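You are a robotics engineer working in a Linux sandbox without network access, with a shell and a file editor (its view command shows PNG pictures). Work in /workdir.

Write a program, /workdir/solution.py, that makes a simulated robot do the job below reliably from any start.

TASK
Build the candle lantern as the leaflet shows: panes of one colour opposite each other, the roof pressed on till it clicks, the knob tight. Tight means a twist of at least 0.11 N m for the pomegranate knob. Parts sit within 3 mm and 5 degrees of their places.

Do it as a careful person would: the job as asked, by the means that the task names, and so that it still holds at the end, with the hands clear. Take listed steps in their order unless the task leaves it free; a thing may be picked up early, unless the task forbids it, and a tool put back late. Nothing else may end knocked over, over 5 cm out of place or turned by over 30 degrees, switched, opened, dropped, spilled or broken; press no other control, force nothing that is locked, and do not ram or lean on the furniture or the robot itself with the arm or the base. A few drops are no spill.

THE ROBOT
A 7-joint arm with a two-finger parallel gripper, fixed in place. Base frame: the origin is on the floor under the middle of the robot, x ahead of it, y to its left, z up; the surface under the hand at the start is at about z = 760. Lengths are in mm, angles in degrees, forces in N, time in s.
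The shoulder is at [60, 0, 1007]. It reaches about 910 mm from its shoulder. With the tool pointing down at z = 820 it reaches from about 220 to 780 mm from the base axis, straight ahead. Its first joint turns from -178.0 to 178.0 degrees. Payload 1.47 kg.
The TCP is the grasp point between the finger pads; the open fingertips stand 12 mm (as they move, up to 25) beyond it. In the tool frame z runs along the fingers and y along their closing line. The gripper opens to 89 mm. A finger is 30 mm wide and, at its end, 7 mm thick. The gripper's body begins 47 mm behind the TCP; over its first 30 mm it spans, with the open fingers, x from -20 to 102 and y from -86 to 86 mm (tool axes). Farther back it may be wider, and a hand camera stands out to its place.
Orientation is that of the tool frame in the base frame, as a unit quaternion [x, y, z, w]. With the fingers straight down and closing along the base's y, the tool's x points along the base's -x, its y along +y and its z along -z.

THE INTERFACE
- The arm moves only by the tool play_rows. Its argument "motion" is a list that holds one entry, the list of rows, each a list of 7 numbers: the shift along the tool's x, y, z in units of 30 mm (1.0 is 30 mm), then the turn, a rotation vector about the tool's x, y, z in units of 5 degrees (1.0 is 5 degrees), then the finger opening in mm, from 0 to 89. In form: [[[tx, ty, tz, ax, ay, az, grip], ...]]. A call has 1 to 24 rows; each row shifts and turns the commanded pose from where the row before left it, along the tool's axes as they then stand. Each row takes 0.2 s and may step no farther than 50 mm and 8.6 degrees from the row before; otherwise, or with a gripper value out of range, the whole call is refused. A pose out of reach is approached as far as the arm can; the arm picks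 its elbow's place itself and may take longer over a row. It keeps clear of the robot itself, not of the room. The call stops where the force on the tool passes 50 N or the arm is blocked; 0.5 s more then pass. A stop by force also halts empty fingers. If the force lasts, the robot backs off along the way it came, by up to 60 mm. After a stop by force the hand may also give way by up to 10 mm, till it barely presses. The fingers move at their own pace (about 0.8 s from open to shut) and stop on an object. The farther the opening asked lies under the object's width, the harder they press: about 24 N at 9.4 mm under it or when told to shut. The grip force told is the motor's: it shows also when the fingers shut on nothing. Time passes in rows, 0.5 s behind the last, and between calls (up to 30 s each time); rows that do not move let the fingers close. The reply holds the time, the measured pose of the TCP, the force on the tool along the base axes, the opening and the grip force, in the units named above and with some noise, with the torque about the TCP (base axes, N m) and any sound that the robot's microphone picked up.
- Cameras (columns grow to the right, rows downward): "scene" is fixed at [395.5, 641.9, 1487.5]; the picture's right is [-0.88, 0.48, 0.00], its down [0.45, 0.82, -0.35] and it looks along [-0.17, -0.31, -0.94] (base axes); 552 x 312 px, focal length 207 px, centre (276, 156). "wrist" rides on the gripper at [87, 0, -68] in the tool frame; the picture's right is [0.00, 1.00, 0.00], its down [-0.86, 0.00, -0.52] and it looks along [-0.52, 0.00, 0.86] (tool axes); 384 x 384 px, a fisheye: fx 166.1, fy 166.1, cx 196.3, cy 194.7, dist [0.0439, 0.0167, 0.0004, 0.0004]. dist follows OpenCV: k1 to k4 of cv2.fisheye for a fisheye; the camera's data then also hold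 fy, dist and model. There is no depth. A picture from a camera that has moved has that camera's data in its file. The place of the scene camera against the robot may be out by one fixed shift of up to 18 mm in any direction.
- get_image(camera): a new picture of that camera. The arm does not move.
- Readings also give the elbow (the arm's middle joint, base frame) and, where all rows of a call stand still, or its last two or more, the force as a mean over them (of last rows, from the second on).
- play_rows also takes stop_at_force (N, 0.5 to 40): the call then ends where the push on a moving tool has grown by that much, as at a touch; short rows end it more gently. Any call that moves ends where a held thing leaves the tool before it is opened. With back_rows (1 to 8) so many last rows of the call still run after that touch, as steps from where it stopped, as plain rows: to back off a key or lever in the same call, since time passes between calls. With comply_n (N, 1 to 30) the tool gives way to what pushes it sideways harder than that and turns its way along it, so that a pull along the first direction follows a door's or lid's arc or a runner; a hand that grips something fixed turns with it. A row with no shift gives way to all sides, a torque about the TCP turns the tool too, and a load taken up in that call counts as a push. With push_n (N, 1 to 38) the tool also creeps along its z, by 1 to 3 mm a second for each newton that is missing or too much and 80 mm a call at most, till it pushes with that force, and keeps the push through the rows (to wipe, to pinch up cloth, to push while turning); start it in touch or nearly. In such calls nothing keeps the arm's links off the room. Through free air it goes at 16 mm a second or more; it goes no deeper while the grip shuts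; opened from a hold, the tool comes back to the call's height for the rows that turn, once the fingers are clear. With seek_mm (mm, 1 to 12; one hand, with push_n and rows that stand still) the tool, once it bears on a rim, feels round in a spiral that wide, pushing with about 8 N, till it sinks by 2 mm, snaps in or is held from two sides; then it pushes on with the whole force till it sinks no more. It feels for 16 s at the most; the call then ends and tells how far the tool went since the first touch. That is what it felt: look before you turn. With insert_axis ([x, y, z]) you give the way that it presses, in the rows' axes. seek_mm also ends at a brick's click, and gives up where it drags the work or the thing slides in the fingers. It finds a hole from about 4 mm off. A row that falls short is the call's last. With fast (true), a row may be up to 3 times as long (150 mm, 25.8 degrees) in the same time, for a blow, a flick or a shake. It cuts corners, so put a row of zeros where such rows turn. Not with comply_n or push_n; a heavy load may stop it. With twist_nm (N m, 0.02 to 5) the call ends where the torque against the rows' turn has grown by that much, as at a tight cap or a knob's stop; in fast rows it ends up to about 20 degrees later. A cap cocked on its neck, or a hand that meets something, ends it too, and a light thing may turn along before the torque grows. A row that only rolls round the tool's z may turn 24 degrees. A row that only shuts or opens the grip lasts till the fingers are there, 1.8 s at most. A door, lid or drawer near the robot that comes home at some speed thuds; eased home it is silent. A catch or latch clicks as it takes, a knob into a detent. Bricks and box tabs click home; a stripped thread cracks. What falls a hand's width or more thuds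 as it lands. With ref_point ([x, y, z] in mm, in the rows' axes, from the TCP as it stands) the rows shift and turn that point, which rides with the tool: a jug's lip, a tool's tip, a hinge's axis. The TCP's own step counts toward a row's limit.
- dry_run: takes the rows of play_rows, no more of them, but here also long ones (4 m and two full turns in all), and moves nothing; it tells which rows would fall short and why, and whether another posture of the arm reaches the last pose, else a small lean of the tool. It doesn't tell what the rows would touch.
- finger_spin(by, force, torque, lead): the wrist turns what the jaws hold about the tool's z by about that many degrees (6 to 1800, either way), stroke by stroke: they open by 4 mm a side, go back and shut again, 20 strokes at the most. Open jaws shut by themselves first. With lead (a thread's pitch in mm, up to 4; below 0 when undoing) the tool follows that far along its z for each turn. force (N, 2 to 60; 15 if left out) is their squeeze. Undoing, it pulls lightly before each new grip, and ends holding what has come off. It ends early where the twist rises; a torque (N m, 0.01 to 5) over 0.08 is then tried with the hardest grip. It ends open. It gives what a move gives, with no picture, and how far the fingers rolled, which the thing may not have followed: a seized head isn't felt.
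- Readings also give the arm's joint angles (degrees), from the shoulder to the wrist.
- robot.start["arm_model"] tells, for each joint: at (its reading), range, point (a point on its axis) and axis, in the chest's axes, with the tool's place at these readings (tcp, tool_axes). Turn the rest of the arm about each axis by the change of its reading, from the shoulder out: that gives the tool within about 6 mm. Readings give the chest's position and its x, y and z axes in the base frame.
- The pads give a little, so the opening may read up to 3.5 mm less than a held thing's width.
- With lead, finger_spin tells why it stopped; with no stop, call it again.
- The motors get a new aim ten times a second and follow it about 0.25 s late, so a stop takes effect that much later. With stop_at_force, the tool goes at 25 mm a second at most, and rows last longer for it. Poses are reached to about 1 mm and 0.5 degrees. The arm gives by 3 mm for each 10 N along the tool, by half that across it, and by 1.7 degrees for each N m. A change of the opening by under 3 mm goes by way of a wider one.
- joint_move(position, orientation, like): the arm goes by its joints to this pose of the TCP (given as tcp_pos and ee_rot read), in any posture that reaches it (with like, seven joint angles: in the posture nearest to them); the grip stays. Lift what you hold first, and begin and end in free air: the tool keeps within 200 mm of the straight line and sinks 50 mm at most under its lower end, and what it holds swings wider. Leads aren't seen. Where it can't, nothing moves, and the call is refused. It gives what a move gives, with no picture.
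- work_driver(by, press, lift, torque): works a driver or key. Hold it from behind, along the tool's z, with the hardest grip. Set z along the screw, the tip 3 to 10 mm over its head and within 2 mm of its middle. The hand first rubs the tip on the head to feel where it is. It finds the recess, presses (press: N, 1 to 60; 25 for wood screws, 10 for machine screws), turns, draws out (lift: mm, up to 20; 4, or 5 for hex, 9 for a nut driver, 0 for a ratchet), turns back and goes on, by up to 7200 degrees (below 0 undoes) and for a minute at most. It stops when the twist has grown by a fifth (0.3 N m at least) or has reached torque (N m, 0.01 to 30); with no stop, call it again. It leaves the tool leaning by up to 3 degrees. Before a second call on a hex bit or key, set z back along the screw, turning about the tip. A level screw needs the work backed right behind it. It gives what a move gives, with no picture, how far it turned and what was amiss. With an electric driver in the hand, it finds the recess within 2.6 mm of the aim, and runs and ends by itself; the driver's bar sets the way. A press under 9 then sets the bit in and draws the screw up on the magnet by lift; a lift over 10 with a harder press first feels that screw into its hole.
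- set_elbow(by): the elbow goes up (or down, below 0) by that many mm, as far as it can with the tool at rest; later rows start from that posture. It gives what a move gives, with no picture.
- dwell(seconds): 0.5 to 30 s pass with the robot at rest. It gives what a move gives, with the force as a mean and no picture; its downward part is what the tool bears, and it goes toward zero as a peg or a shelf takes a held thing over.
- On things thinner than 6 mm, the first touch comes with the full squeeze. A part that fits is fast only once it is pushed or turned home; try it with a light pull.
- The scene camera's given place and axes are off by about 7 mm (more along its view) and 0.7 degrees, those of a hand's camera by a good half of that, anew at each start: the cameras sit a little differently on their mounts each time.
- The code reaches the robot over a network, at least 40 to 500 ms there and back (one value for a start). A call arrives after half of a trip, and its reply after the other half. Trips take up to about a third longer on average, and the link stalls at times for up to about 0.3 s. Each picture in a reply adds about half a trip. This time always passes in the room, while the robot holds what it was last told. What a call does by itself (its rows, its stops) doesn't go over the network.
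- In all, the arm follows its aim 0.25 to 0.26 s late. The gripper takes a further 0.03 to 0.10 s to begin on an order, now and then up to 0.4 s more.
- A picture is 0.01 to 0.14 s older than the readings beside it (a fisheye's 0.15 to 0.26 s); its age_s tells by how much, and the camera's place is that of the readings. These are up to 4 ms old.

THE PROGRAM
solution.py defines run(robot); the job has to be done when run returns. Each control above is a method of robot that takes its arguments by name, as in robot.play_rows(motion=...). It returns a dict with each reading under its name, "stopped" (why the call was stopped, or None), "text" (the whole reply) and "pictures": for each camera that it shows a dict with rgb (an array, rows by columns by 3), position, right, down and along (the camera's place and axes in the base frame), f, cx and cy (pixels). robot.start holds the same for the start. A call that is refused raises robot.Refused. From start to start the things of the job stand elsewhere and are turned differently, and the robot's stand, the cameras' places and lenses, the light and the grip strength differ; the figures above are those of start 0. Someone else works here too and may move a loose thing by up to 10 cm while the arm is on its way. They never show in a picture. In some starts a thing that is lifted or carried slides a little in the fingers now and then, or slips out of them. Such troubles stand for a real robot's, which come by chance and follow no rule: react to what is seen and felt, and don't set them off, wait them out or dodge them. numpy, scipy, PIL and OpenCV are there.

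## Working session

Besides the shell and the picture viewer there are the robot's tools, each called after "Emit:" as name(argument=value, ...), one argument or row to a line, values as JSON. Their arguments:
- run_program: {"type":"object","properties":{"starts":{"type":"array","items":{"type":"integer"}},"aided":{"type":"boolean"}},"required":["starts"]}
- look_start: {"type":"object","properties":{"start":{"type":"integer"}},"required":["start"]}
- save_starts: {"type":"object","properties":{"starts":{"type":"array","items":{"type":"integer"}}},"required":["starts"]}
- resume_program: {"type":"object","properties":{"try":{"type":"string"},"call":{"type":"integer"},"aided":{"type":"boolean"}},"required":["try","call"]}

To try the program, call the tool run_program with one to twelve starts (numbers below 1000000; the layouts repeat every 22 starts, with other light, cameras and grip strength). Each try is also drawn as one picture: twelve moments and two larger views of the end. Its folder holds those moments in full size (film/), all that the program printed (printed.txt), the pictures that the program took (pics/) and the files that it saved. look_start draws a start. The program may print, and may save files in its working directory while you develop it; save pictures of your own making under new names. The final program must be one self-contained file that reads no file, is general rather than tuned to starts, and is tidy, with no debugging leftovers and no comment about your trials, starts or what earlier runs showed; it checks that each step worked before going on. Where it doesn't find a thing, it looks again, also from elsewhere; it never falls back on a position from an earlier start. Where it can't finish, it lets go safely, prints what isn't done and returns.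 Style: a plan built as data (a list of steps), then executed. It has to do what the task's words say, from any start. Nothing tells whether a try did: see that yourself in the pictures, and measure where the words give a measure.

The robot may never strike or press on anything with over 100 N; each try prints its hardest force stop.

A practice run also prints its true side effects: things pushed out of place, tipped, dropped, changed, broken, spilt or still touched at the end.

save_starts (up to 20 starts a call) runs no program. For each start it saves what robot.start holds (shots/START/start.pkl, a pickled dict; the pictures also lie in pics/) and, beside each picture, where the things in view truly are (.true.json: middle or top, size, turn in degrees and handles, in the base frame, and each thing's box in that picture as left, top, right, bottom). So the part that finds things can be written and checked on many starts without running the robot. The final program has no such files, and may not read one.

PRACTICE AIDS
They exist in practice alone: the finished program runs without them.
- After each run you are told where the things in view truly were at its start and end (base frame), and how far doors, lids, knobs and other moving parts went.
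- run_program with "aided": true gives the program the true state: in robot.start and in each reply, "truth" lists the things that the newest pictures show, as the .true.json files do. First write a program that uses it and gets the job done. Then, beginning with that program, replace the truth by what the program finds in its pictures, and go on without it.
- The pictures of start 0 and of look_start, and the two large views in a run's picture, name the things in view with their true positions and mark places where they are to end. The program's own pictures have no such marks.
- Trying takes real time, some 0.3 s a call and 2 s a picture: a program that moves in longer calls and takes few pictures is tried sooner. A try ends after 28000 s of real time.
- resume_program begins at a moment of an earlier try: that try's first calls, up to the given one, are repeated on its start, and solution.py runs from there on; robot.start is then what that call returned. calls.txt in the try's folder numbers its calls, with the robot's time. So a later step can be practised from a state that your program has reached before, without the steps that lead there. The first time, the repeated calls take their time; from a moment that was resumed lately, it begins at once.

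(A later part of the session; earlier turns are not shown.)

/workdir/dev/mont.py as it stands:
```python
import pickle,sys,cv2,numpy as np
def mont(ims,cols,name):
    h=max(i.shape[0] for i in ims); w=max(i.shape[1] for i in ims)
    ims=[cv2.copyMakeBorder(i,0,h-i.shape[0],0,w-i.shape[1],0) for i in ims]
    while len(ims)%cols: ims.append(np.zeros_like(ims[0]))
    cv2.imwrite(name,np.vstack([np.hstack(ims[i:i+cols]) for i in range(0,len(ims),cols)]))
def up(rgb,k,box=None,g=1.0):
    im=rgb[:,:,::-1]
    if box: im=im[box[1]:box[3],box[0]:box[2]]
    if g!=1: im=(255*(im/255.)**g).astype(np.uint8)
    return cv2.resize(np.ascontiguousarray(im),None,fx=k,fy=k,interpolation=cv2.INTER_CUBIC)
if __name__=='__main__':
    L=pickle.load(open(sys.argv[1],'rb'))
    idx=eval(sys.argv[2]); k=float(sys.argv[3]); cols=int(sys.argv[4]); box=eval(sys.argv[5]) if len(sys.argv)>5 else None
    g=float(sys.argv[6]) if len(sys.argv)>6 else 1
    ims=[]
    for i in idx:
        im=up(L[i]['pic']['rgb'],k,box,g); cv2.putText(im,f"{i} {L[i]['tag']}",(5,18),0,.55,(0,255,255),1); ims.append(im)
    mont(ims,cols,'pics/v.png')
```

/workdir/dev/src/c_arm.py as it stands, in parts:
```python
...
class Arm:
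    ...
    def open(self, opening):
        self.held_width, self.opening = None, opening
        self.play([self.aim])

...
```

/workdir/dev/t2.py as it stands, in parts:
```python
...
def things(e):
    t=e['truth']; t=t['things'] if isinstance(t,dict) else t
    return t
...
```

```bash
cd /workdir && sed -n 1,420p dev/src/e_job.py
```

```text
# ---------------------------------------------------------------- the plan

# A seat's `mouth` lies that high above it. Where a part catches on the mouth, the `nudges` are tried.
# It goes in tipped by `tip` about its y axis, and is turned upright once it is in.
Entry = namedtuple("Entry", "mouth nudges tip")

# Each step sets a `part` on its `seat` on a `base`. The part looks alike at its `turns` about its axis,
# and the fingers fit its seat at the `seat_turns`. `grips` bring it there; `regrips` stand it up first.
Step = namedtuple("Step", "name part base seat entry turns seat_turns grips regrips")

ANY_TURN, QUARTERS, HALVES = range(0, 360, 15), range(0, 360, 90), (0, 180)
ALL_ROUND = [(0, 0)] + [apply(turn(z=a), (r, 0, 0))[:2] for r in (1.5, 3) for a in (0, 180, 90, 270)]
SLANTS = range(-125, 126, 5)

RING = Entry(RING_TOP - FRAME_FLOOR, ALL_ROUND, 0)
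GROOVES = Entry(POST_TOP - FRAME_FLOOR, [(0, 0), (1.2, 0), (-1.2, 0), (2.5, 0), (-2.5, 0), (0, 2.5), (0, -2.5),
                                         (4, 0), (-4, 0), (5.5, 0), (-5.5, 0)], 0)
POSTS = Entry(ROOF_LIP, ALL_ROUND, 0)
STUD = Entry(STUD_TOP - CHIMNEY_TOP, [(0, 0)], 0)
SLOT = Entry(HOLDER_HEIGHT, [(0, sign * k * 0.6) for k in (0, 1, 2, 3, 0.5, 1.5, 2.5, 4, 5, 6) for sign in (1, -1)], 4)

CANDLE_GRIPS = [
    grip_at(CANDLE_HEIGHT, depth, CANDLE_WIDTH, opening, cost=(34 - depth) / 8 + (64 - opening) / 8)
    for depth in (34, 22) for opening in (64, 52)]
CANDLE_REGRIPS = [
    grip_at(height, depth, CANDLE_WIDTH, 60, slant, cost=(14 - depth) / 4 + abs(height - 30) / 8)
    for slant in SLANTS for depth in (14, 10, 7) for height in (30, 17, 40)]
PANE_GRIPS = [
    grip_at(PANE_HEIGHT - 14 + higher, 20, PANE_THICKNESS, 26, slant, along=along, cost=(along / 15) ** 2 + higher / 4)
    for slant in range(-50, 51, 5) for along in (0, -10, 10, -20, 20) for higher in (0, 6)]
PANE_REGRIPS = [
    grip_at(PANE_HEIGHT - 30, 10, PANE_WIDTH, FULL_OPENING, slant, across=90) for slant in range(-50, 51, 10)] + [
    grip_at(height, (beyond - 15 * np.cos(np.radians(slant))) / abs(np.sin(np.radians(slant))), PANE_WIDTH,
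            FULL_OPENING, slant, across=90, cost=(14 - beyond) / 3 + abs(height - 56) / 8, clearance=clearance)
    for slant in (-90, -75, -65, -60, -50, 50, 60, 65, 75, 90) for height in (56, 70, 44)
    for beyond, clearance in ((14, 1.5), (8, 1.5), (4, -4))]
ROOF_GRIP = grip_at(CHIMNEY_FOOT, -2.5, CHIMNEY_WIDTH, 56)
ROOF_REGRIPS = fitting(ROOF, [
    grip_at(height, depth, CHIMNEY_WIDTH, 50, slant, cost=(height - 50 + 16 - depth) / 6)
    for slant in SLANTS for depth in (16, 8, 0) for height in (50, 54, 58)] + [
    grip_at(0, 6, 84, FULL_OPENING, slant, cost=2) for slant in (170, 180, 190)])
KNOB_GRIPS = [
    grip_at(KNOB_WAIST, depth, KNOB_WIDTH, opening, cost=(16 - depth) / 3 + (52 - opening) / 8)
    for depth in (16, 8) for opening in (52, 42)]
KNOB_REGRIPS = [
    grip_at(KNOB_WAIST, depth, KNOB_WIDTH, 50, slant, aside, cost=(11 - depth) / 2 + abs(aside) / 8)
    for slant in SLANTS for depth in (11, 8, 6) for aside in (0, -4, 4)]
TURNING_GRIP = grip_at(KNOB_WAIST, 9, KNOB_WIDTH, ROOF_GRIP.opening)


def pane_step(name, part, side):
    seat = turn(z=side) @ shift(0, GROOVE_OFFSET, FRAME_FLOOR)
    return Step(name, part, "frame", seat, GROOVES, HALVES, HALVES, PANE_GRIPS, PANE_REGRIPS)


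PLAN = [
    Step("candle", CANDLE, "frame", shift(z=FRAME_FLOOR), RING, ANY_TURN, QUARTERS, CANDLE_GRIPS, CANDLE_REGRIPS),
    pane_step("first red pane", RED_PANE, 0),
    pane_step("second red pane", RED_PANE, 180),
    pane_step("first green pane", GREEN_PANE, 90),
    pane_step("second green pane", GREEN_PANE, 270),
    Step("roof", ROOF, "frame", shift(z=POST_TOP - ROOF_LIP), POSTS, QUARTERS, QUARTERS, [ROOF_GRIP], ROOF_REGRIPS),
    Step("knob", KNOB, "roof", shift(z=CHIMNEY_TOP), STUD, ANY_TURN, ANY_TURN, KNOB_GRIPS, KNOB_REGRIPS),
]

ATTEMPTS = 8
KNOB_PUSH, KNOB_TORQUE, KNOB_PITCH, STROKE, STROKES = 4, 0.18, 1.1, 192, 14
LIKELY, SURE = 0.35, 0.6
LOWEST_FLIGHT = TABLE_Z + 130
SURVEYS = [(430, (-22, 14, 50, 86)), (520, (-40, -4, 32, 68, 104))]


# ------------------------------------------------------------- the builder

def wound_back(knob, grip):
    """The knob's pose turned about its axis so that the wrist has a whole stroke before it."""
    return knob @ turn(z=STROKE / 2 - posture(knob @ grip.pose)[3])


class Builder:
    """Keeps track of where things are, and carries out the steps."""

    def __init__(self, robot):
        self.robot = robot
        self.arm = Arm(robot)
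        self.camera = Camera(robot.start["pictures"]["wrist"], self.arm.reading)
        self.things = {}
        self.boards = {}
        self.built = ["frame"]
        self.lantern_top = TABLE_Z + POST_TOP
        self.held = None
        self.taken_from = None
        self.lost_at = {}
        self.knob_tight = False
        self.margin = 0

    def others(self, name, around=None):
        """The known things apart from this one; with a point, only those near it."""
        return [thing for key, thing in self.things.items()
                if key != name and (around is None or apart(thing.middle, around) < 260)]

    def seat(self, step):
        return self.things[step.base].pose @ step.seat

    # ---- moving about

    def flight_height(self, way, opening):
        """The lowest height at which the hand and its load clear everything along these polar terms."""
        tools = [within_reach(terms) for terms in way]
        tops = [self.lantern_top if name == "frame" else thing.points[:, 2].max()
                for name, thing in self.things.items() if min(apart(thing.middle, place(t)) for t in tools) < 220]
        level = max([LOWEST_FLIGHT] + [top + (28 if self.held else 14) for top in tops])
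        body = np.vstack([hand(round(opening)).points] + ([self.held.points] if self.held else []))
        return level - min((body @ tool[2, :3]).min() for tool in tools)

    def travel(self, goal, opening=None):
        """Goes up, over and down to a pose."""
        arm = self.arm
        arm.raise_elbow()
        start, end = posture(arm.aim), posture(goal)
        start[3] = arm.roll + wrap(start[3] - arm.roll)
        narrowest = arm.width if opening is None else min(arm.width, opening)
        height = self.flight_height(np.linspace(start, end, 12), narrowest)
        rise, fall = start.copy(), end.copy()
        rise[2], fall[2] = max(start[2], height), max(end[2], height)
        for a, b in ((start, rise), (rise, fall), (fall, end)):
            if a is rise and opening is not None:
                arm.opening = opening
            size = np.linalg.norm((b - a) * (1, np.radians(b[0]), 1, 5, 5, 5))
            if size > 2 or a is rise:
                step = 25.0 if self.held else 35.0
                arm.move(*map(within_reach, np.linspace(a, b, int(size / step * 1.2) + 2)[1:]), step=step)

    # ---- looking

    def look(self):
        """A picture, taken once the arm has come to rest."""
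        arm = self.arm
        arm.note(self.robot.dwell(seconds=0.5))
        data = arm.listen(self.robot.get_image(camera="wrist"))["pictures"]["wrist"]
        picture = Picture(self.camera, data, arm.reading, arm.width)
        arm.agree_with(picture)
        return picture

    def look_from(self, views):
        """Pictures from these poses of the empty hand, each drawn in until the arm reaches it."""
        views = [posture(view) for view in views]
        first, last = (abs(terms - posture(self.arm.pose))[[1, 3]].sum() for terms in (views[0], views[-1]))
        pictures = []
        for terms in views if first <= last else views[::-1]:
            terms[0] = max(terms[0], NEAREST + 20)
            terms[2] = max(terms[2], self.flight_height([terms], FULL_OPENING) + 1)
            while stretch(tool_pose(*terms)) > FULL_STRETCH:
                terms[0] -= 5
            self.travel(tool_pose(*terms), FULL_OPENING)
            pictures.append(self.look())
        return pictures

    def survey(self, radius, azimuths):
        return self.look_from([tool_pose(radius, azimuth, TABLE_Z + 340, lean_out=20) for azimuth in azimuths])

    def look_over(self, point, height):
        radius, azimuth = posture(shift(*point))[:2]
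        return self.look_from([tool_pose(radius, azimuth, height, roll) for roll in (-60, 60)])

    def look_closely(self, thing):
        """Two pictures from just above a thing. A standing pane is seen from both its faces."""
        if thing.shape not in PANES or lies(thing):
            return self.look_over(thing.middle, LOWEST_FLIGHT)
        over = shift(*thing.middle[:2], LOWEST_FLIGHT) @ turn(z=bearing(thing.pose[:3, 0]))
        tool = min((over @ turn(z=a) @ DOWN for a in HALVES), key=lambda pose: abs(posture(pose)[3]))
        return self.look_from([tool @ shift(-self.camera.mount[0, 3], side) for side in (-80, 80)])

    def calibrate(self, frame, survey):
        """Looks at the frame from several sides, and fits both its pose and the camera's mount."""
        over = shift(*frame.middle[:2], TABLE_Z) @ turn(z=bearing(frame.pose[:3, 0]))
        over = min((over @ turn(z=a) for a in QUARTERS), key=lambda pose: abs(posture(pose @ DOWN)[3]))
        pictures = self.look_from([
            over @ shift(z=height) @ turn(z=roll) @ DOWN @ shift(-back) @ turn(y=lean)
            for height, roll, back, lean in ((145, -90, 60, 0), (250, 0, 0, 0), (170, 0, 0, 20), (145, 90, 20, 0))])
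        self.camera.learn_mount(survey + pictures)
        self.camera.correction = np.eye(4)
        _, frame = climb(Thing(FRAME, over), pictures, (16, 16, 0, 0, 0, 8), rounds=4)
        return fit(frame, pictures, (10, 10, 0.4, 0.05, 0.05, 5), mount_spread=(4, 4, 4, 0.5, 0.5, 0.5))

    def find_frame(self):
        """Finds the frame, and notes where the other things seem to be."""
        for radius, azimuths in SURVEYS + SURVEYS[:1]:
            survey = self.survey(radius, azimuths)
            self.camera.balance(survey)
            for _, guess in distinct(search(FRAME, survey, SHOULDER, FARTHEST))[:2]:
                for _, near in search(FRAME, self.look_over(guess.middle, TABLE_Z + 250), guess.middle, 130)[:1]:
                    share, frame = self.calibrate(near, survey)
                    if share > SURE:
                        self.things["frame"] = frame
                        self.take_stock(survey)
                        return
        raise Trouble("the frame is nowhere to be seen")

    def take_stock(self, pictures):
        """Notes the likeliest place of the rack, of each part and of the spare board."""
        self.find_rack(pictures)
        for step in PLAN:
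            for thing in self.guesses(step, pictures, SHOULDER, FARTHEST)[:1]:
                self.things[step.name] = thing
        for merit, board in search(BOARD, pictures, SHOULDER, FARTHEST, self.others(None)):
            if merit > SURE and all(apart(board.middle, known.middle) > 190 for known in self.boards.values()):
                self.boards["spare"] = board

    def find_rack(self, pictures):
        """Notes the rack, if the pictures show a board with panes in its slots."""
        def filling(rack):
            return sum(max(likeness(Thing(pane, rack.pose @ slot), pictures) for pane in PANES) for slot in SLOTS)

        racks = [entry for entry in search(RACK, pictures, SHOULDER, FARTHEST) if filling(entry[1]) > 0.15]
        racks += [settle(Thing(RACK, rack.pose @ shift(0, step)), pictures)
                  for _, rack in racks[:2] for step in (-SLOT_PITCH, 0, SLOT_PITCH)]
        merit, rack = max(racks, key=lambda entry: entry[0] + filling(entry[1]) / 4, default=(0, None))
        if merit > SURE:
            self.note_rack(rack.pose)

    def note_rack(self, pose):
        self.things["rack"], self.boards["rack"] = Thing(HOLDERS, pose), Thing(BOARD, pose)

    def slots(self):
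        """The poses of panes in the rack's slots, nearest first."""
        poses = [self.things["rack"].pose @ slot for slot in SLOTS if "rack" in self.things]
        return sorted(poses, key=lambda pose: apart(place(pose), SHOULDER))

    def is_vacant(self, step, thing):
        """Whether no other known part takes up the place of this one."""
        others = self.others(step.name, thing.middle)
        return all(np.linalg.norm(thing.middle - other.middle) > 40 for other in others if other.shape is step.part)

    def guesses(self, step, pictures, around, within):
        """What pictures from afar show that may be this step's part, best first."""
        others = self.others(step.name)
        slotted = [Thing(step.part, slot) for slot in self.slots() if step.part in PANES]
        slotted = [pane for pane in slotted if self.is_vacant(step, pane) and likeness(pane, pictures, others) > 0.08]
        return slotted + [thing for _, thing in self.matches(step, pictures, around, within)]

    def matches(self, step, pictures, around, within):
        """What the pictures show near a point that may be this step's part, with its merit, best first."""
        part, others = step.part, self.others(step.name, None if within > 300 else around)
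        found = [(merit - 0.15 * (part in PANES), thing)
                 for merit, thing in search(part, pictures, around, within, others, count=8 if within > 300 else 3)
                 if thing.gap(self.things["frame"].skin) > -4]
        if step.base in self.built and apart(place(self.seat(step)), around) < within + 30:
            for lift in (0,) if part in PANES else (0, step.entry.mouth):
                found.append(settle(Thing(part, shift(z=lift) @ self.seat(step)), pictures, others, nimble=False))
        for guess in [Thing(part, slot) for slot in self.slots() if part in PANES]:
            if apart(guess.middle, around) < within and likeness(guess, pictures, others) > 0.05:
                found.append(settle_upright(guess, pictures, others))
        return distinct([(merit, thing) for merit, thing in found if merit > LIKELY and self.is_vacant(step, thing)])

    def whereabouts(self, step):
        """Places to look for a part: where it was last, and then what ever wider searches turn up."""
        known = self.things.pop(step.name, None)
        if known:
            yield known
        last = known.middle if known else self.lost_at.get(step.name)
        for sweep in ([None] if last is not None else []) + SURVEYS:
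            self.things.pop(step.name, None)
            pictures = self.survey(*sweep) if sweep else self.look_over(last, TABLE_Z + 290)
            if step.part in PANES:
                self.find_rack(pictures)
            yield from self.guesses(step, pictures, *((SHOULDER, FARTHEST) if sweep else (last, 300)))[:2]

    def locate(self, step):
        """The part as seen from close by."""
        for guess in self.whereabouts(step):
            for _ in range(2):
                self.things[step.name] = guess
                pictures = self.look_closely(guess)
                self.follow_lantern(pictures)
                self.follow_rack(pictures)
                matches = self.matches(step, pictures, guess.middle, 130)
                if not matches or matches[0][0] < SURE:
                    break
                thing = matches[0][1]
                if apart(thing.middle, guess.middle) < 30:
                    self.things[step.name] = thing
                    return thing
                guess = thing
        self.things.pop(step.name, None)
        raise Missing(f"the {step.name} is nowhere to be seen")

    def refit(self, name, pictures, load):
        """How a known thing has moved, if the pictures show it from close by and near its old place."""
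        old = self.things.get(name)
        if old is None or min(apart(old.middle, place(p.told)) for p in pictures) > 220:
            return None
        share, new = fit(old, pictures, (3, 3, 0.2, 0.02, 0.02, 2), self.others(name, old.middle) + list(load))
        return new.pose @ inverse(old.pose) if share > 0.45 else None

    def follow_rack(self, pictures, load=()):
        motion = self.refit("rack", pictures, load)
        if motion is not None:
            self.note_rack(motion @ self.things["rack"].pose)

    def follow_lantern(self, pictures, load=()):
        """Updates the pose of what is built. Returns whether the pictures show it."""
        motion = self.refit("roof" if "roof" in self.built else "frame", pictures, load)
        if motion is not None:
            self.shift_lantern(motion)
        return motion is not None

    def shift_lantern(self, motion):
        for name in self.built:
            self.things[name] = self.things[name].moved(motion)

    def find_lantern_again(self, *added):
        """Looks round its last place for what is built, both with and without the `added` things on it."""
        old = self.things["frame"]
        pictures = self.look_over(old.middle, TABLE_Z + 290)
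        found = []
        for extra in {(), added}:
            pieces = [self.things[name] for name in self.built] + list(extra)
            whole = Part("dark", FRAME_FLOOR, 60, [(0, ANY_WAY)], FRAME.slack, *[
                (colour, apply(inverse(old.pose) @ piece.pose, solid))
                for piece in pieces for colour, solid in zip(piece.shape.colours, piece.shape.solids)])
            found += search(whole, pictures, old.middle, 160, count=4) + [settle(Thing(whole, old.pose), pictures)]
        merit, lantern = max(found, key=lambda entry: entry[0])
        if merit < LIKELY:
            raise Missing("the lantern is no longer to be seen")
        half_turns = [lantern.pose @ turn(z=a) @ inverse(old.pose) for a in HALVES]
        self.shift_lantern(min(half_turns, key=lambda motion: abs(bearing(motion[:3, 0]))))
        self.follow_lantern(self.look_over(self.things["frame"].middle, LOWEST_FLIGHT))

    # ---- handling

    def room(self, step):
        return Room(self.others(step.name), self.boards.values(), self.margin)

    def choose(self, step, thing, goals, grips):
        """The best way to bring a thing to one of the goals that the arm can follow, or None."""
        self.arm.raise_elbow()
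        for source, grip, goal in self.room(step).transfers(alike(thing, step.turns), goals, grips)[:8]:
            stations = [posture(pose) for pose in (self.arm.aim, source @ grip.pose, goal @ grip.pose)]
            way = [within_reach(terms) for a, b in zip(stations, stations[1:]) for terms in np.linspace(a, b, 8)[1:]]
            if self.arm.can_follow(way):
                return source, grip, goal
        return None

    def grasp(self, step, source, grip):
        arm, tool = self.arm, source @ grip.pose
        above = within_reach(posture(approach(tool, APPROACH)))
        self.travel(above, grip.opening)
        arm.steady(above, 0.5 if grip.opening - grip.width < 8 else 0.9)
        arm.feel(approach(tool, 30), 6)
        arm.feel(tool, 6)
        if np.linalg.norm(place(arm.pose) - place(tool)) > 5:
            self.margin += 3
            raise Trouble(f"the hand met something above the {step.name}")
        arm.grip(grip.width)
        miss = inverse(arm.pose) @ tool
        slip = shift(miss[0, 3], 0, miss[2, 3]) @ turn(y=rotation_vector(miss)[1])
        self.held, self.taken_from = Thing(step.part, slip @ inverse(grip.pose)), (source, grip)
        del self.things[step.name]

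    def take(self, step, source, grip):
        self.grasp(step, source, grip)
        self.arm.move(within_reach(posture(shift(z=28) @ self.arm.aim)), step=8)

    def check_hold(self, picture):
        """Measures how far the held part has slid. A pane that shows only its edge is left to touch."""
        tool, pane = picture.tool, self.held.shape in PANES
        if pane and abs(self.held.pose[1, 1]) > 0.5:
            return
        thing, others = self.held.moved(tool), self.others(None, place(tool))
        level = np.cross(tool[:3, 1], (0, 0, 1))
        level /= np.linalg.norm(level)
        axes = np.array([level, tool[:3, 1], np.cross(level, tool[:3, 1])]).T
        _, thing = climb(thing, [picture], (0, 0, 4, 0, 0, 0), others)
        spread = (3, 0.3, 4, 0.3, 4, 0.5) if pane else (0.05 + (180 - tilt(tool)) / 20, 0.05, 4, 0.1, 0.5, 0.1)
        share, thing = fit(thing, [picture], spread, others, axes)
        if share > 0.4:
            self.held = thing.moved(inverse(tool))

    def tool_for(self, pose):
        """The pose of the tool that has the held part at this pose."""
        return pose @ inverse(self.held.pose)

    def release(self, step, pose, grip):
        self.arm.open(parting(grip))
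        self.things[step.name], self.held = Thing(step.part, pose), None
        self.arm.move(within_reach(posture(approach(self.arm.aim, 40))), step=10)

    def set_down(self, step, goal, grip):
        """Lowers the held part until it stands, and lets it go."""
        in_slot = step.part in PANES and tilt(goal) < 30
        self.travel(within_reach(posture(shift(z=60 if in_slot else 40) @ self.tool_for(goal))))
        picture = self.look()
        self.check_hold(picture)
        if in_slot:
            self.follow_rack([picture], [self.held.moved(picture.tool)])
            goal = min((slot @ turn(z=a) for slot in self.slots() for a in HALVES),
                       key=lambda pose: abs(pose - goal).sum(), default=goal)
            self.insert(step, goal, SLOT)
        else:
            self.arm.steady(shift(z=26) @ self.tool_for(goal), 0.6)
            self.arm.feel(shift(z=-6) @ self.tool_for(goal), 2.5, step=1.5)
        self.release(step, goal, grip)

    def free_places(self, step, thing):
        """Upright poses with room for the part: on a board or, if there is none, where it is."""
        points = box(np.linspace(-60, 60, 4), np.linspace(-90, 90, 5), (BOARD_HEIGHT,))
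        places = [board.pose @ shift(*point) for board in self.boards.values() for point in points]
        space = 25 + np.hypot(*step.part.points[:, :2].T).max()
        places = [pose for pose in places if apart(place(pose), SHOULDER) < 660 and all(
            other.gap(apply(pose, [(0, 0, 10), (0, 0, 50)])) > space for other in self.others(step.name))]
        return places or [shift(*thing.middle[:2], thing.points[:, 2].min())]

    def rearrange(self, step, thing):
        """Stands a part up where it can be gripped for its seat; if it lies too awkwardly for that, lays it clear."""
        places = self.free_places(step, thing)
        turns = range(0, 360, 30)
        goals = [pose @ turn(z=a) for pose in places for a in turns]
```

```bash
cd /workdir && sed -n 421,900p dev/src/e_job.py; cat dev/wrap.py dev/build.sh
```

```text
        if step.part in PANES:
            empty = [slot for slot in self.slots() if apart(place(slot), SHOULDER) < 690 and all(
                other.gap([apply(slot, step.part.middle)]) > 20 for other in self.things.values())]
            goals = [slot @ turn(z=a) for slot in empty for a in HALVES]
        way = self.choose(step, thing, goals, step.regrips)
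        if way is None and lies(thing):
            way = self.choose(step, thing, self.handy_poses(step, thing, places), step.regrips)
        if way is None:
            raise Trouble(f"there is no way to grip the {step.name} as it lies")
        source, grip, goal = way
        self.take(step, source, grip)
        self.set_down(step, goal, grip)

    def handy_poses(self, step, thing, places):
        """Poses of a lying part at the roomiest of these places, with its top toward the robot."""
        lying = thing.moved(shift(*-thing.middle[:2], -thing.points[:, 2].min()))
        lying = lying.moved(turn(z=180 - bearing(lying.pose[:3, 2])))
        laid = [lying.moved(shift(*place(pose)) @ turn(z=bearing(place(pose) - SHOULDER) + a))
                for pose in places for a in (-40, 0, 40) if apart(place(pose), SHOULDER) > 420 or len(places) < 6]
        points = self.room(step).points
        laid.sort(key=lambda t: -min(t.gap(points), t.moved(shift(*80 * t.pose[:3, 2])).gap(points)))
        return [pose for t in laid[:9] for pose in alike(t, step.turns)[::max(len(step.turns) // 4, 1)]]

    def insert(self, step, goal, entry):
        """Lowers the held part into its seat. Where it catches on the mouth, it tries a little to the side."""
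        arm = self.arm
        start = entry.mouth + (26 if step.part in PANES else 8)
        for nudge in entry.nudges:
            tipped = self.tool_for(goal @ shift(*nudge) @ turned_about((PANE_WIDTH / 2, 0, 0), (0, entry.tip, 0)))
            arm.steady(shift(z=start) @ tipped, 0.45)
            touched = arm.feel(shift(z=entry.mouth - 8) @ tipped, 3, step=1.5)
            height = arm.pose[2, 3] - tipped[2, 3]
            if height < entry.mouth - 3 or entry is STUD:
                break
            start = height + 3
            arm.move(shift(z=3) @ arm.aim)
        else:
            raise Trouble(f"the {step.name} does not go into its seat")
        tool = self.tool_for(goal @ shift(*nudge))
        if step.part in PANES:
            arm.feel(shift(z=min(entry.mouth - 12, 20)) @ tool, 8)
        if entry not in (POSTS, STUD):
            touched = arm.pose[2, 3] - tool[2, 3] < 40 and arm.feel(shift(z=-5) @ tool, 4, step=2)
        if not touched and entry is not POSTS:
            raise Trouble(f"the {step.name} did not come to rest in its seat")

    def mount(self, step, source, grip, goal):
        """Takes a part to its seat and fastens it there. Returns whether the lantern was still in its place."""
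        on_base = inverse(self.things[step.base].pose) @ goal
        self.take(step, source, grip)
        view = posture(self.tool_for(goal) @ shift(-2.2 * step.part.core))
        view[2] = self.flight_height([view], grip.width) + 1
        self.travel(within_reach(view))
        picture = self.look()
        self.check_hold(picture)
        if not self.follow_lantern([picture], [self.held.moved(picture.tool)]):
            self.put_back(step)
            self.find_lantern_again()
            return False
        goal = self.things[step.base].pose @ on_base
        if step.part is KNOB:
            goal = wound_back(goal, grip)
        self.travel(shift(z=step.entry.mouth + 28) @ self.tool_for(goal))
        self.lantern_top = max(self.lantern_top, Thing(step.part, goal).points[:, 2].max() + 7)
        self.insert(step, goal, step.entry)
        if step.part is ROOF:
            self.click_home()
        if step.part is KNOB:
            self.screw_tight(step, goal)
        self.release(step, goal, grip)
        return True

    def click_home(self):
        """Presses the held roof down until it clicks."""
        for force in (10, 18):
            self.arm.press(force)
            self.arm.press(2, rows=5)
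            if self.arm.clicked:
                return
        raise Trouble("the roof does not click")

    def regrip(self, tool, grip):
        """Turns the open hand round the knob to this pose, and grips there."""
        arm = self.arm
        level = shift(z=max(arm.pose[2, 3] - tool[2, 3], 0)) @ tool
        arm.move(level @ turn(z=(posture(tool)[3] - posture(arm.aim)[3]) / 2), level, tool, step=10)
        arm.steady(tool, 0.5)
        arm.grip(grip.width)

    def click_again(self):
        """The thread can jerk the roof's catch open as it takes. Presses the roof home by its chimney."""
        tools = [self.things["roof"].pose @ turn(z=a) @ ROOF_GRIP.pose for a in QUARTERS]
        self.regrip(min(tools, key=lambda tool: abs(posture(tool)[3])), ROOF_GRIP)
        self.click_home()
        self.arm.open(ROOF_GRIP.opening)
        self.arm.move(shift(z=36) @ self.arm.aim, step=10)

    def screw_tight(self, step, goal):
        """Turns the held knob down its stud, stroke by stroke, until two strokes running end at the full twist."""
        arm, stops = self.arm, 0
        self.things[step.name], self.held = Thing(KNOB, goal), None
        for stroke in range(1, STROKES + 1):
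            arm.press(KNOB_PUSH, rows=4)
            stops = stops + 1 if arm.screw(place(goal), STROKE, KNOB_PUSH, KNOB_TORQUE) else 0
            if stops >= 2 and arm.clicked:
                self.knob_tight = True
                return
            arm.open(TURNING_GRIP.opening)
            if not arm.clicked:
                self.click_again()
            rise = max(STUD.mouth - stroke * KNOB_PITCH * STROKE / 360, 0)
            self.regrip(shift(z=rise) @ goal @ TURNING_GRIP.pose, TURNING_GRIP)
        raise Trouble("the knob turns but does not get tight")

    def put_back(self, step):
        self.set_down(step, *self.taken_from)

    def let_go(self, step):
        """Frees the hand after some trouble: what it holds goes back to where it came from."""
        if self.held and self.arm.held_width:
            try:
                self.put_back(step)
            except Trouble as trouble:
                print(f"{step.name}: {trouble}")
        if self.held:
            self.lost_at[step.name] = place(self.arm.pose)
            self.held = None
        self.arm.open(min(self.arm.width + 12, FULL_OPENING))

    def is_seated(self, step, thing, slack=0.0):
        offset = inverse(self.seat(step)) @ thing.pose
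        return apart(place(offset), (0, 0)) < 2.5 and -3 < offset[2, 3] < 3 + slack and tilt(offset) < 4

    def is_fast(self, step):
        """Whether the roof has clicked and the knob is tight, as far as this step calls for it."""
        return (step.part not in (ROOF, KNOB) or self.arm.clicked) and (step.part is not KNOB or self.knob_tight)

    def is_in_place(self, step):
        """Looks whether a part sits in its seat. If it doesn't seem to, the lantern may have been moved."""
        for again in (False, True):
            if again:
                self.find_lantern_again(self.things[step.name])
            self.things[step.name] = Thing(step.part, self.seat(step))
            pictures = self.look_closely(self.things[step.name])
            self.follow_lantern(pictures)
            guess = Thing(step.part, self.seat(step))
            merit, thing = settle(guess, pictures, self.others(step.name, guess.middle), nimble=False)
            if merit > SURE and self.is_seated(step, thing):
                self.things[step.name] = thing
                return self.is_fast(step)
        return False

    def advance(self, step):
        """Finds a part and does the next thing that it needs. Returns whether it should now be in place."""
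        thing = self.locate(step)
        if self.is_seated(step, thing) and self.is_fast(step):
            return True
        if step.part is KNOB and self.is_seated(step, thing, STUD.mouth):
            goal = wound_back(self.seat(step), TURNING_GRIP)
            self.grasp(step, shift(z=thing.pose[2, 3] - goal[2, 3]) @ goal, TURNING_GRIP)
            self.screw_tight(step, goal)
            self.release(step, goal, TURNING_GRIP)
            return True
        goals = [self.seat(step) @ turn(z=angle) for angle in step.seat_turns]
        way = None if lies(thing) else self.choose(step, thing, goals, step.grips)
        if way:
            return self.mount(step, *way)
        self.rearrange(step, thing)
        return False

    def carry_out(self, step):
        self.margin = 0
        for _ in range(ATTEMPTS):
            try:
                if self.advance(step) and self.is_in_place(step):
                    self.built.append(step.name)
                    return
            except Missing:
                raise
            except (Trouble, self.robot.Refused) as trouble:
                print(f"{step.name}: {trouble}")
                self.let_go(step)
        raise Trouble(f"the {step.name} could not be fitted")

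    def withdraw(self):
        terms = posture(self.arm.aim)
        terms[2] = max(terms[2], TABLE_Z + 300)
        self.travel(within_reach(terms), FULL_OPENING)


def run(robot):
    builder = Builder(robot)
    to_do = list(PLAN)
    try:
        builder.find_frame()
        while to_do:
            builder.carry_out(to_do[0])
            print(f"{to_do.pop(0).name}: in place")
    except (Trouble, robot.Refused) as trouble:
        print(f"Stopped: {trouble}. Not done: {', '.join(step.name for step in to_do)}.")
    try:
        builder.withdraw()
    except (Trouble, robot.Refused) as trouble:
        print(f"The hand could not be drawn back all the way: {trouble}.")


# ======== practice only: logging
import pickle, time, traceback
np.set_printoptions(precision=1, suppress=True, linewidth=200)
_LOG, _T, _now = [], {}, [0.0]
_NAMES = {id(FRAME): 'lantern frame', id(ROOF): 'lantern roof', id(CANDLE): 'lantern candle', id(KNOB): 'pomegranate knob', id(RED_PANE): 'red glass pane', id(GREEN_PANE): 'green glass pane'}
_H = {id(FRAME): 59.5, id(ROOF): 33, id(CANDLE): 26, id(KNOB): 20, id(RED_PANE): 52, id(GREEN_PANE): 52}
def _desc(t):
    if id(t.shape) not in _H: return f'{t.middle}'
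    c = apply(t.pose, (0, 0, _H[id(t.shape)])); out = f'{c} y{bearing(t.pose[:3,0]):.1f} t{tilt(t.pose):.1f}'
    tr = [x for x in _T.get('last', []) if x['name'] == _NAMES[id(t.shape)]]
    if tr:
        x = min(tr, key=lambda x: np.linalg.norm(c - x['centre'])); out += f" (err {c - x['centre']} y{x['yaw']:.0f} t{x['tilt']})"
    return out
import builtins
_TXT = []
def _say(*a): _TXT.append(' '.join(map(str, (f'[{_now[0]:.0f}]', *a))))
def print(*a):
    _say(*a)
    if 'in place' not in a[0] or 'knob' in a[0]: builtins.print(f'[{_now[0]:.0f}]', *a)
class _Robot:
    def __init__(s, r): s.r = r; s.start = r.start; s.Refused = r.Refused
    def __getattr__(s, n):
        def f(**k):
            d = getattr(s.r, n)(**k); _now[0] = d.get('time_s', _now[0])
            if n == 'get_image':
                t = d.get('truth') or []; _T['last'] = t['things'] if isinstance(t, dict) else t
            if d.get('heard'): _say('   heard', d['heard'], d.get('tcp_pos'))
            if 'out of reach' in d['text'] and n != 'dry_run': _say('   REACH', d.get('joint angles'), d['tcp_pos'], d['text'][-200:])
            if n == 'set_elbow': _say('   elbow', _T.get('j'), '->', d['joint angles'], d['stopped'])
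            _T['j'] = d.get('joint angles', _T.get('j'))
            if 0: pass
            elif n == 'dry_run' and 'short' in d['text']: _say('   dry', d['text'][:150])
            elif d.get('stopped') and 'as much as was asked' not in d['stopped'] and 'torque grew' not in d['stopped']: _say('   stopped', d['stopped'][:90], d.get('tcp_pos'), d.get('gripper_width'))
            return d
        return f
def _hook(cls, name, after):
    old = getattr(cls, name)
    def new(self, *a, **k):
        r = old(self, *a, **k); after(self, r, *a, **k); return r
    setattr(cls, name, new)
def _keep(b, p):
    _LOG.append(dict(t=_now[0], told=p.told, reading=p.reading, rgb=p.rgb, w=b.arm.width, truth=_T.get('last'), corr=b.camera.correction, mount=b.camera.mount, gain=b.camera.gain,
                     things={k: v.pose for k, v in b.things.items()}, boards={k: v.pose for k, v in b.boards.items()}, built=list(b.built), held=b.held.pose if b.held else None))
_hook(Builder, 'look', _keep)
_hook(Builder, 'calibrate', lambda b, r, *a: _say(f'calib {r[0]:.2f}', _desc(r[1]), place(b.camera.correction), rotation_vector(b.camera.correction) * 10))
_hook(Builder, 'take_stock', lambda b, r, *a: _say('stock', {k: tuple(int(x) for x in v.middle[:2]) for k, v in b.things.items()}, list(b.boards)))
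_hook(Builder, 'matches', lambda b, r, step, p, around, within: within < 800 and _say(f' #{len(_LOG)-1}', step.name, *[f'{m:.2f} {_desc(t)};' for m, t in r[:1]], [round(float(m), 2) for m, t in r[1:3]]))
_hook(Builder, 'choose', lambda b, r, *a: r is None and _say('  no way') or r and max(180 - tilt(r[0] @ r[1].pose), 180 - tilt(r[2] @ r[1].pose)) > 9 and _say('  way', posture(r[0] @ r[1].pose), posture(r[2] @ r[1].pose), place(r[1].pose), r[1].width))
_ch = Builder.check_hold
def _check(b, p):
    h = b.held; _ch(b, p)
    tr = [x for x in _T.get('last', []) if x['name'] == _NAMES[id(h.shape)]]
    c = apply(p.tool @ h.pose, (0, 0, _H[id(h.shape)])); x = min(tr, key=lambda x: np.linalg.norm(c - x['centre'])) if tr else None
    true = (x['centre'] - c) @ p.tool[:3, :3] if x else None
    if h is not b.held or x: _say(f' #{len(_LOG)-1} hold', apply(b.held.pose, (0, 0, _H[id(h.shape)])) - apply(h.pose, (0, 0, _H[id(h.shape)])), rotation_vector(b.held.pose @ inverse(h.pose)), 'true', true, x and x['tilt'])
    if h is b.held and h.shape.core != 35: _say(f' #{len(_LOG)-1} hold NOT SEEN')
Builder.check_hold = _check
_ip = Builder.is_in_place
def _inplace(b, step):
    r = _ip(b, step); _say(f' #{len(_LOG)-1} in place?', r, _desc(b.things[step.name])); return r
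Builder.is_in_place = _inplace
_st = settle
def settle(g, p, o=(), nimble=True):
    r = _st(g, p, o, nimble)
    if not nimble and r[0] > .45: _say(f'   seat {r[0]:.2f}')
    return r
_rf = Builder.refit
def _refit(b, name, p, load):
    r = _rf(b, name, p, load)
    if name == 'rack' and r is not None:
        new = r @ b.things['rack'].pose; tr = [x for x in _T.get('last', []) if x['name'] == 'glass pane board']
        if tr: _say('   rack err', apply(inverse(new), tr[0]['centre'])[:2], f"{wrap(bearing(new[:3,0]) - tr[0]['yaw'], 180):.1f}", 'moved', (inverse(b.things['rack'].pose) @ new)[:2, 3])
    return r
Builder.refit = _refit
_fl = Builder.follow_lantern
def _follow(b, p, load=()):
    f = b.things['frame']; r = _fl(b, p, load); d = place(b.things['frame'].pose) - place(f.pose)
    if load and not r or np.linalg.norm(d) > 0.8: _say(f' #{len(_LOG)-1} lantern', r, d)
    return r
Builder.follow_lantern = _follow
_fe = Arm.feel
def _feel(a, goal, force, step=4.0):
    r = _fe(a, goal, force, step)
    if r: _say('   touch', place(a.pose) - place(goal), force)
    return r
Arm.feel = _feel
_sc = Arm.screw
def _screw(a, *k):
    z = a.pose[2, 3]; r = _sc(a, *k); _say('   screw', r, f'{z:.1f}', place(a.pose), f'{a.roll:.0f}'); return r
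Arm.screw = _screw
_run = run
def run(robot):
    t0 = time.process_time(); t1 = time.time()
    try: _run(_Robot(robot))
    finally:
        pickle.dump(_LOG, open('log.pkl', 'wb')); _say('cpu', round(time.process_time() - t0), 'real', round(time.time() - t1)); open('log.txt', 'w').write('\n'.join(_TXT) + '\n')
#!/bin/bash
cd /workdir; cat dev/src/*.py > solution.py
[ "$1" = clean ] || cat dev/wrap.py >> solution.py
python3 -c "import solution" && python3 -m pyflakes solution.py 2>/dev/null | head; wc -l solution.py
```

```bash
cd /workdir && python3 - <<'E'
p='dev/src/e_job.py'; s=open(p).read()
s=s.replace("""        for extra in {(), added}:
            pieces = [self.things[name] for name in self.built] + list(extra)
""","""        for count in range(len(added) + 1):
            pieces = [self.things[name] for name in self.built] + list(added[:count])
""")
open(p,'w').write(s)
E
dev/build.sh; cat dev/t12.py dev/tools.py
```

```text
1535 solution.py
from tools import *
load(globals())
print(len(ROOF_REGRIPS),len(PANE_REGRIPS),sorted({int(round(tilt(g.pose))) for g in ROOF_REGRIPS}))
class A:
    aim=tool_pose(450,40,950)
    def raise_elbow(s): pass
    def can_follow(s,w): return True
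def builder(run,i):
    L,P,cam=runlog(globals(),run)
    b=Builder.__new__(Builder); b.things,b.boards=things_of(globals(),L[i]); b.built=L[i]['built']; b.margin=0; b.arm=A(); b.camera=cam; b.held=None
    b.take=lambda st,s,g: print('   take',posture(s@g.pose),place(g.pose),round(180-tilt(g.pose)),g.clearance); b.set_down=lambda st,go,g: print('   put',posture(go@g.pose),place(go),round(tilt(go)))
    return b,L,P
if __name__=='__main__':
  for run,i,k in (('020_start15',12,0),('020_start12',27,2),('020_start18',49,3),('020_start8',41,6),('020_start13',48,6)):
    b,L,P=builder(run,i); step=PLAN[k]; t=time.process_time()
    if step.name not in b.things or k==6:
        tr=[x for x in L[i-1]['truth'] if 'knob' in x['name']][0]
        b.things[step.name]=b.matches(step,P[i-1:i+1] if run=='020_start8' else P[46:48],tr['centre'],130)[0][1]
    print(run,b.things[step.name].middle,tilt(b.things[step.name].pose))
    try: b.rearrange(step,b.things[step.name])
    except Trouble as e: print(e)
    print('   cpu',time.process_time()-t)
import sys,pickle,glob,time,numpy as np,cv2
sys.path.insert(0,'/workdir/dev')
from mont import mont,up
np.set_printoptions(precision=2, suppress=True, linewidth=170)
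def source(upto='z'):
    return ''.join(open(f).read() for f in sorted(glob.glob('/workdir/dev/src/*.py')) if f.split('/')[-1][0]<=upto)
def load(g,upto='z'):
    exec(compile(source(upto),'sol','exec'),g); g['ALL_STEPS']=list(g.get('PLAN',[]))
def overlay(pic,rgb,things,k=3,pad=14,g=.7,others=(),size=None,text=None):
    uv=np.vstack([pic.pixels(t.points) for t in things])
    x0,y0=np.clip(uv.min(0)-pad,0,370).astype(int); x1,y1=np.clip(uv.max(0)+pad,12,383).astype(int)
    if size: k=size/max(x1-x0,y1-y0)
    im=cv2.resize((255*(rgb[y0:y1,x0:x1,::-1]/255.)**g).astype(np.uint8),None,fx=k,fy=k,interpolation=cv2.INTER_CUBIC)
    for t in things:
        for c,P,u,n in pic.outline(t,others):
            for p in u: cv2.circle(im,tuple(np.round(((p-[x0,y0]+.5)*k-.5)*16).astype(int)),14,(255,255,0),-1,cv2.LINE_AA,4)
    if text: cv2.putText(im,text,(3,14),0,.45,(0,255,255),1)
    return im
def colourmap(p):
    a=np.zeros((384,384,3))
    for c,col in dict(dark=(255,255,255),red=(0,0,255),green=(0,255,0),brass=(0,255,255),blue=(255,80,0)).items(): a+=p.match[c][...,None]*col
    return (np.clip(a,0,255)*p.open[...,None]+(1-p.open[...,None])*p.rgb[...,::-1]*.6).astype(np.uint8)
def truths(e):
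    t=e['truth'] or []; return t['things'] if isinstance(t,dict) else t
def loadlog(g,f,n=4):
    L=[e for e in pickle.load(open(f,'rb')) if e['pic'].get('model')=='fisheye']
    e=L[0]; T=np.eye(4); T[:3,3]=e['p']; T[:3,:3]=e['R']; cam=g['Camera'](e['pic'],T)
    cam.mount=g['shift'](86.5,0,-67.8)@g['turn'](-24.4,-24.41,87.57)
    P=[g['Picture'](cam,e['pic'],np.vstack([np.c_[e['R'],e['p']],[0,0,0,1]]),e['w']) for e in L]; cam.balance(P[:n]); return L,P,cam
def calibrated(g,f):
    L,P,cam=loadlog(g,f)
    tr=[t for e in L[:8] for t in truths(e) if t['name']=='lantern frame'][0]
    th=g['Thing'](g['FRAME'],g['shift'](tr['centre'][0],tr['centre'][1],760)@g['turn'](z=tr['yaw']))
    F=[p for p,e in zip(P,L) if e['tag']=='f']
    if 'e3' in f: cam.balance([p for p,e in zip(P,L) if e['tag']=='all'] or P)
    s,th=g['climb'](th,F,(6,6,0,0,0,4))
    sh,th=g['fit'](th,F[1:],(10,10,.3,.05,.05,5),mount_spread=(4,4,4,.5,.5,.5))
    return L,P,cam,th,g['place'](th.pose)-[tr['centre'][0],tr['centre'][1],760]
def runlog(g,run):
    """Pictures of a wrapped run, rebuilt with the camera as it was at the end."""
    import json
    L=pickle.load(open(f'/workdir/runs/{run}/log.pkl','rb'))
    js=sorted(f for f in glob.glob(f'/workdir/runs/{run}/pics/*wrist.json'))
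    d=json.load(open(js[0])); d=dict(d,rgb=L[0]['rgb'])
    for k,v in (('fx','f'),('focal','f'),('focal_px','f')):
        if k in d and 'f' not in d: d['f']=d[k]
    def data(e): return dict(d,rgb=e['rgb'],position=e['told'][:3,3],right=e['told'][:3,0],down=e['told'][:3,1],along=e['told'][:3,2])
    cam=g['Camera'](data(L[0]),L[0]['reading']); cam.mount,cam.correction,cam.gain=L[-1]['mount'],L[-1]['corr'],L[-1]['gain']
    return L,[g['Picture'](cam,data(e),e['reading'],e['w']) for e in L],cam
def things_of(g,e):
    sh={s.name:s.part for s in g['ALL_STEPS']}; sh.update(frame=g['FRAME'],rack=g['HOLDERS'])
    return {k:g['Thing'](sh[k],v) for k,v in e['things'].items()},{k:g['Thing'](g['BOARD'],v) for k,v in e['boards'].items()}
```

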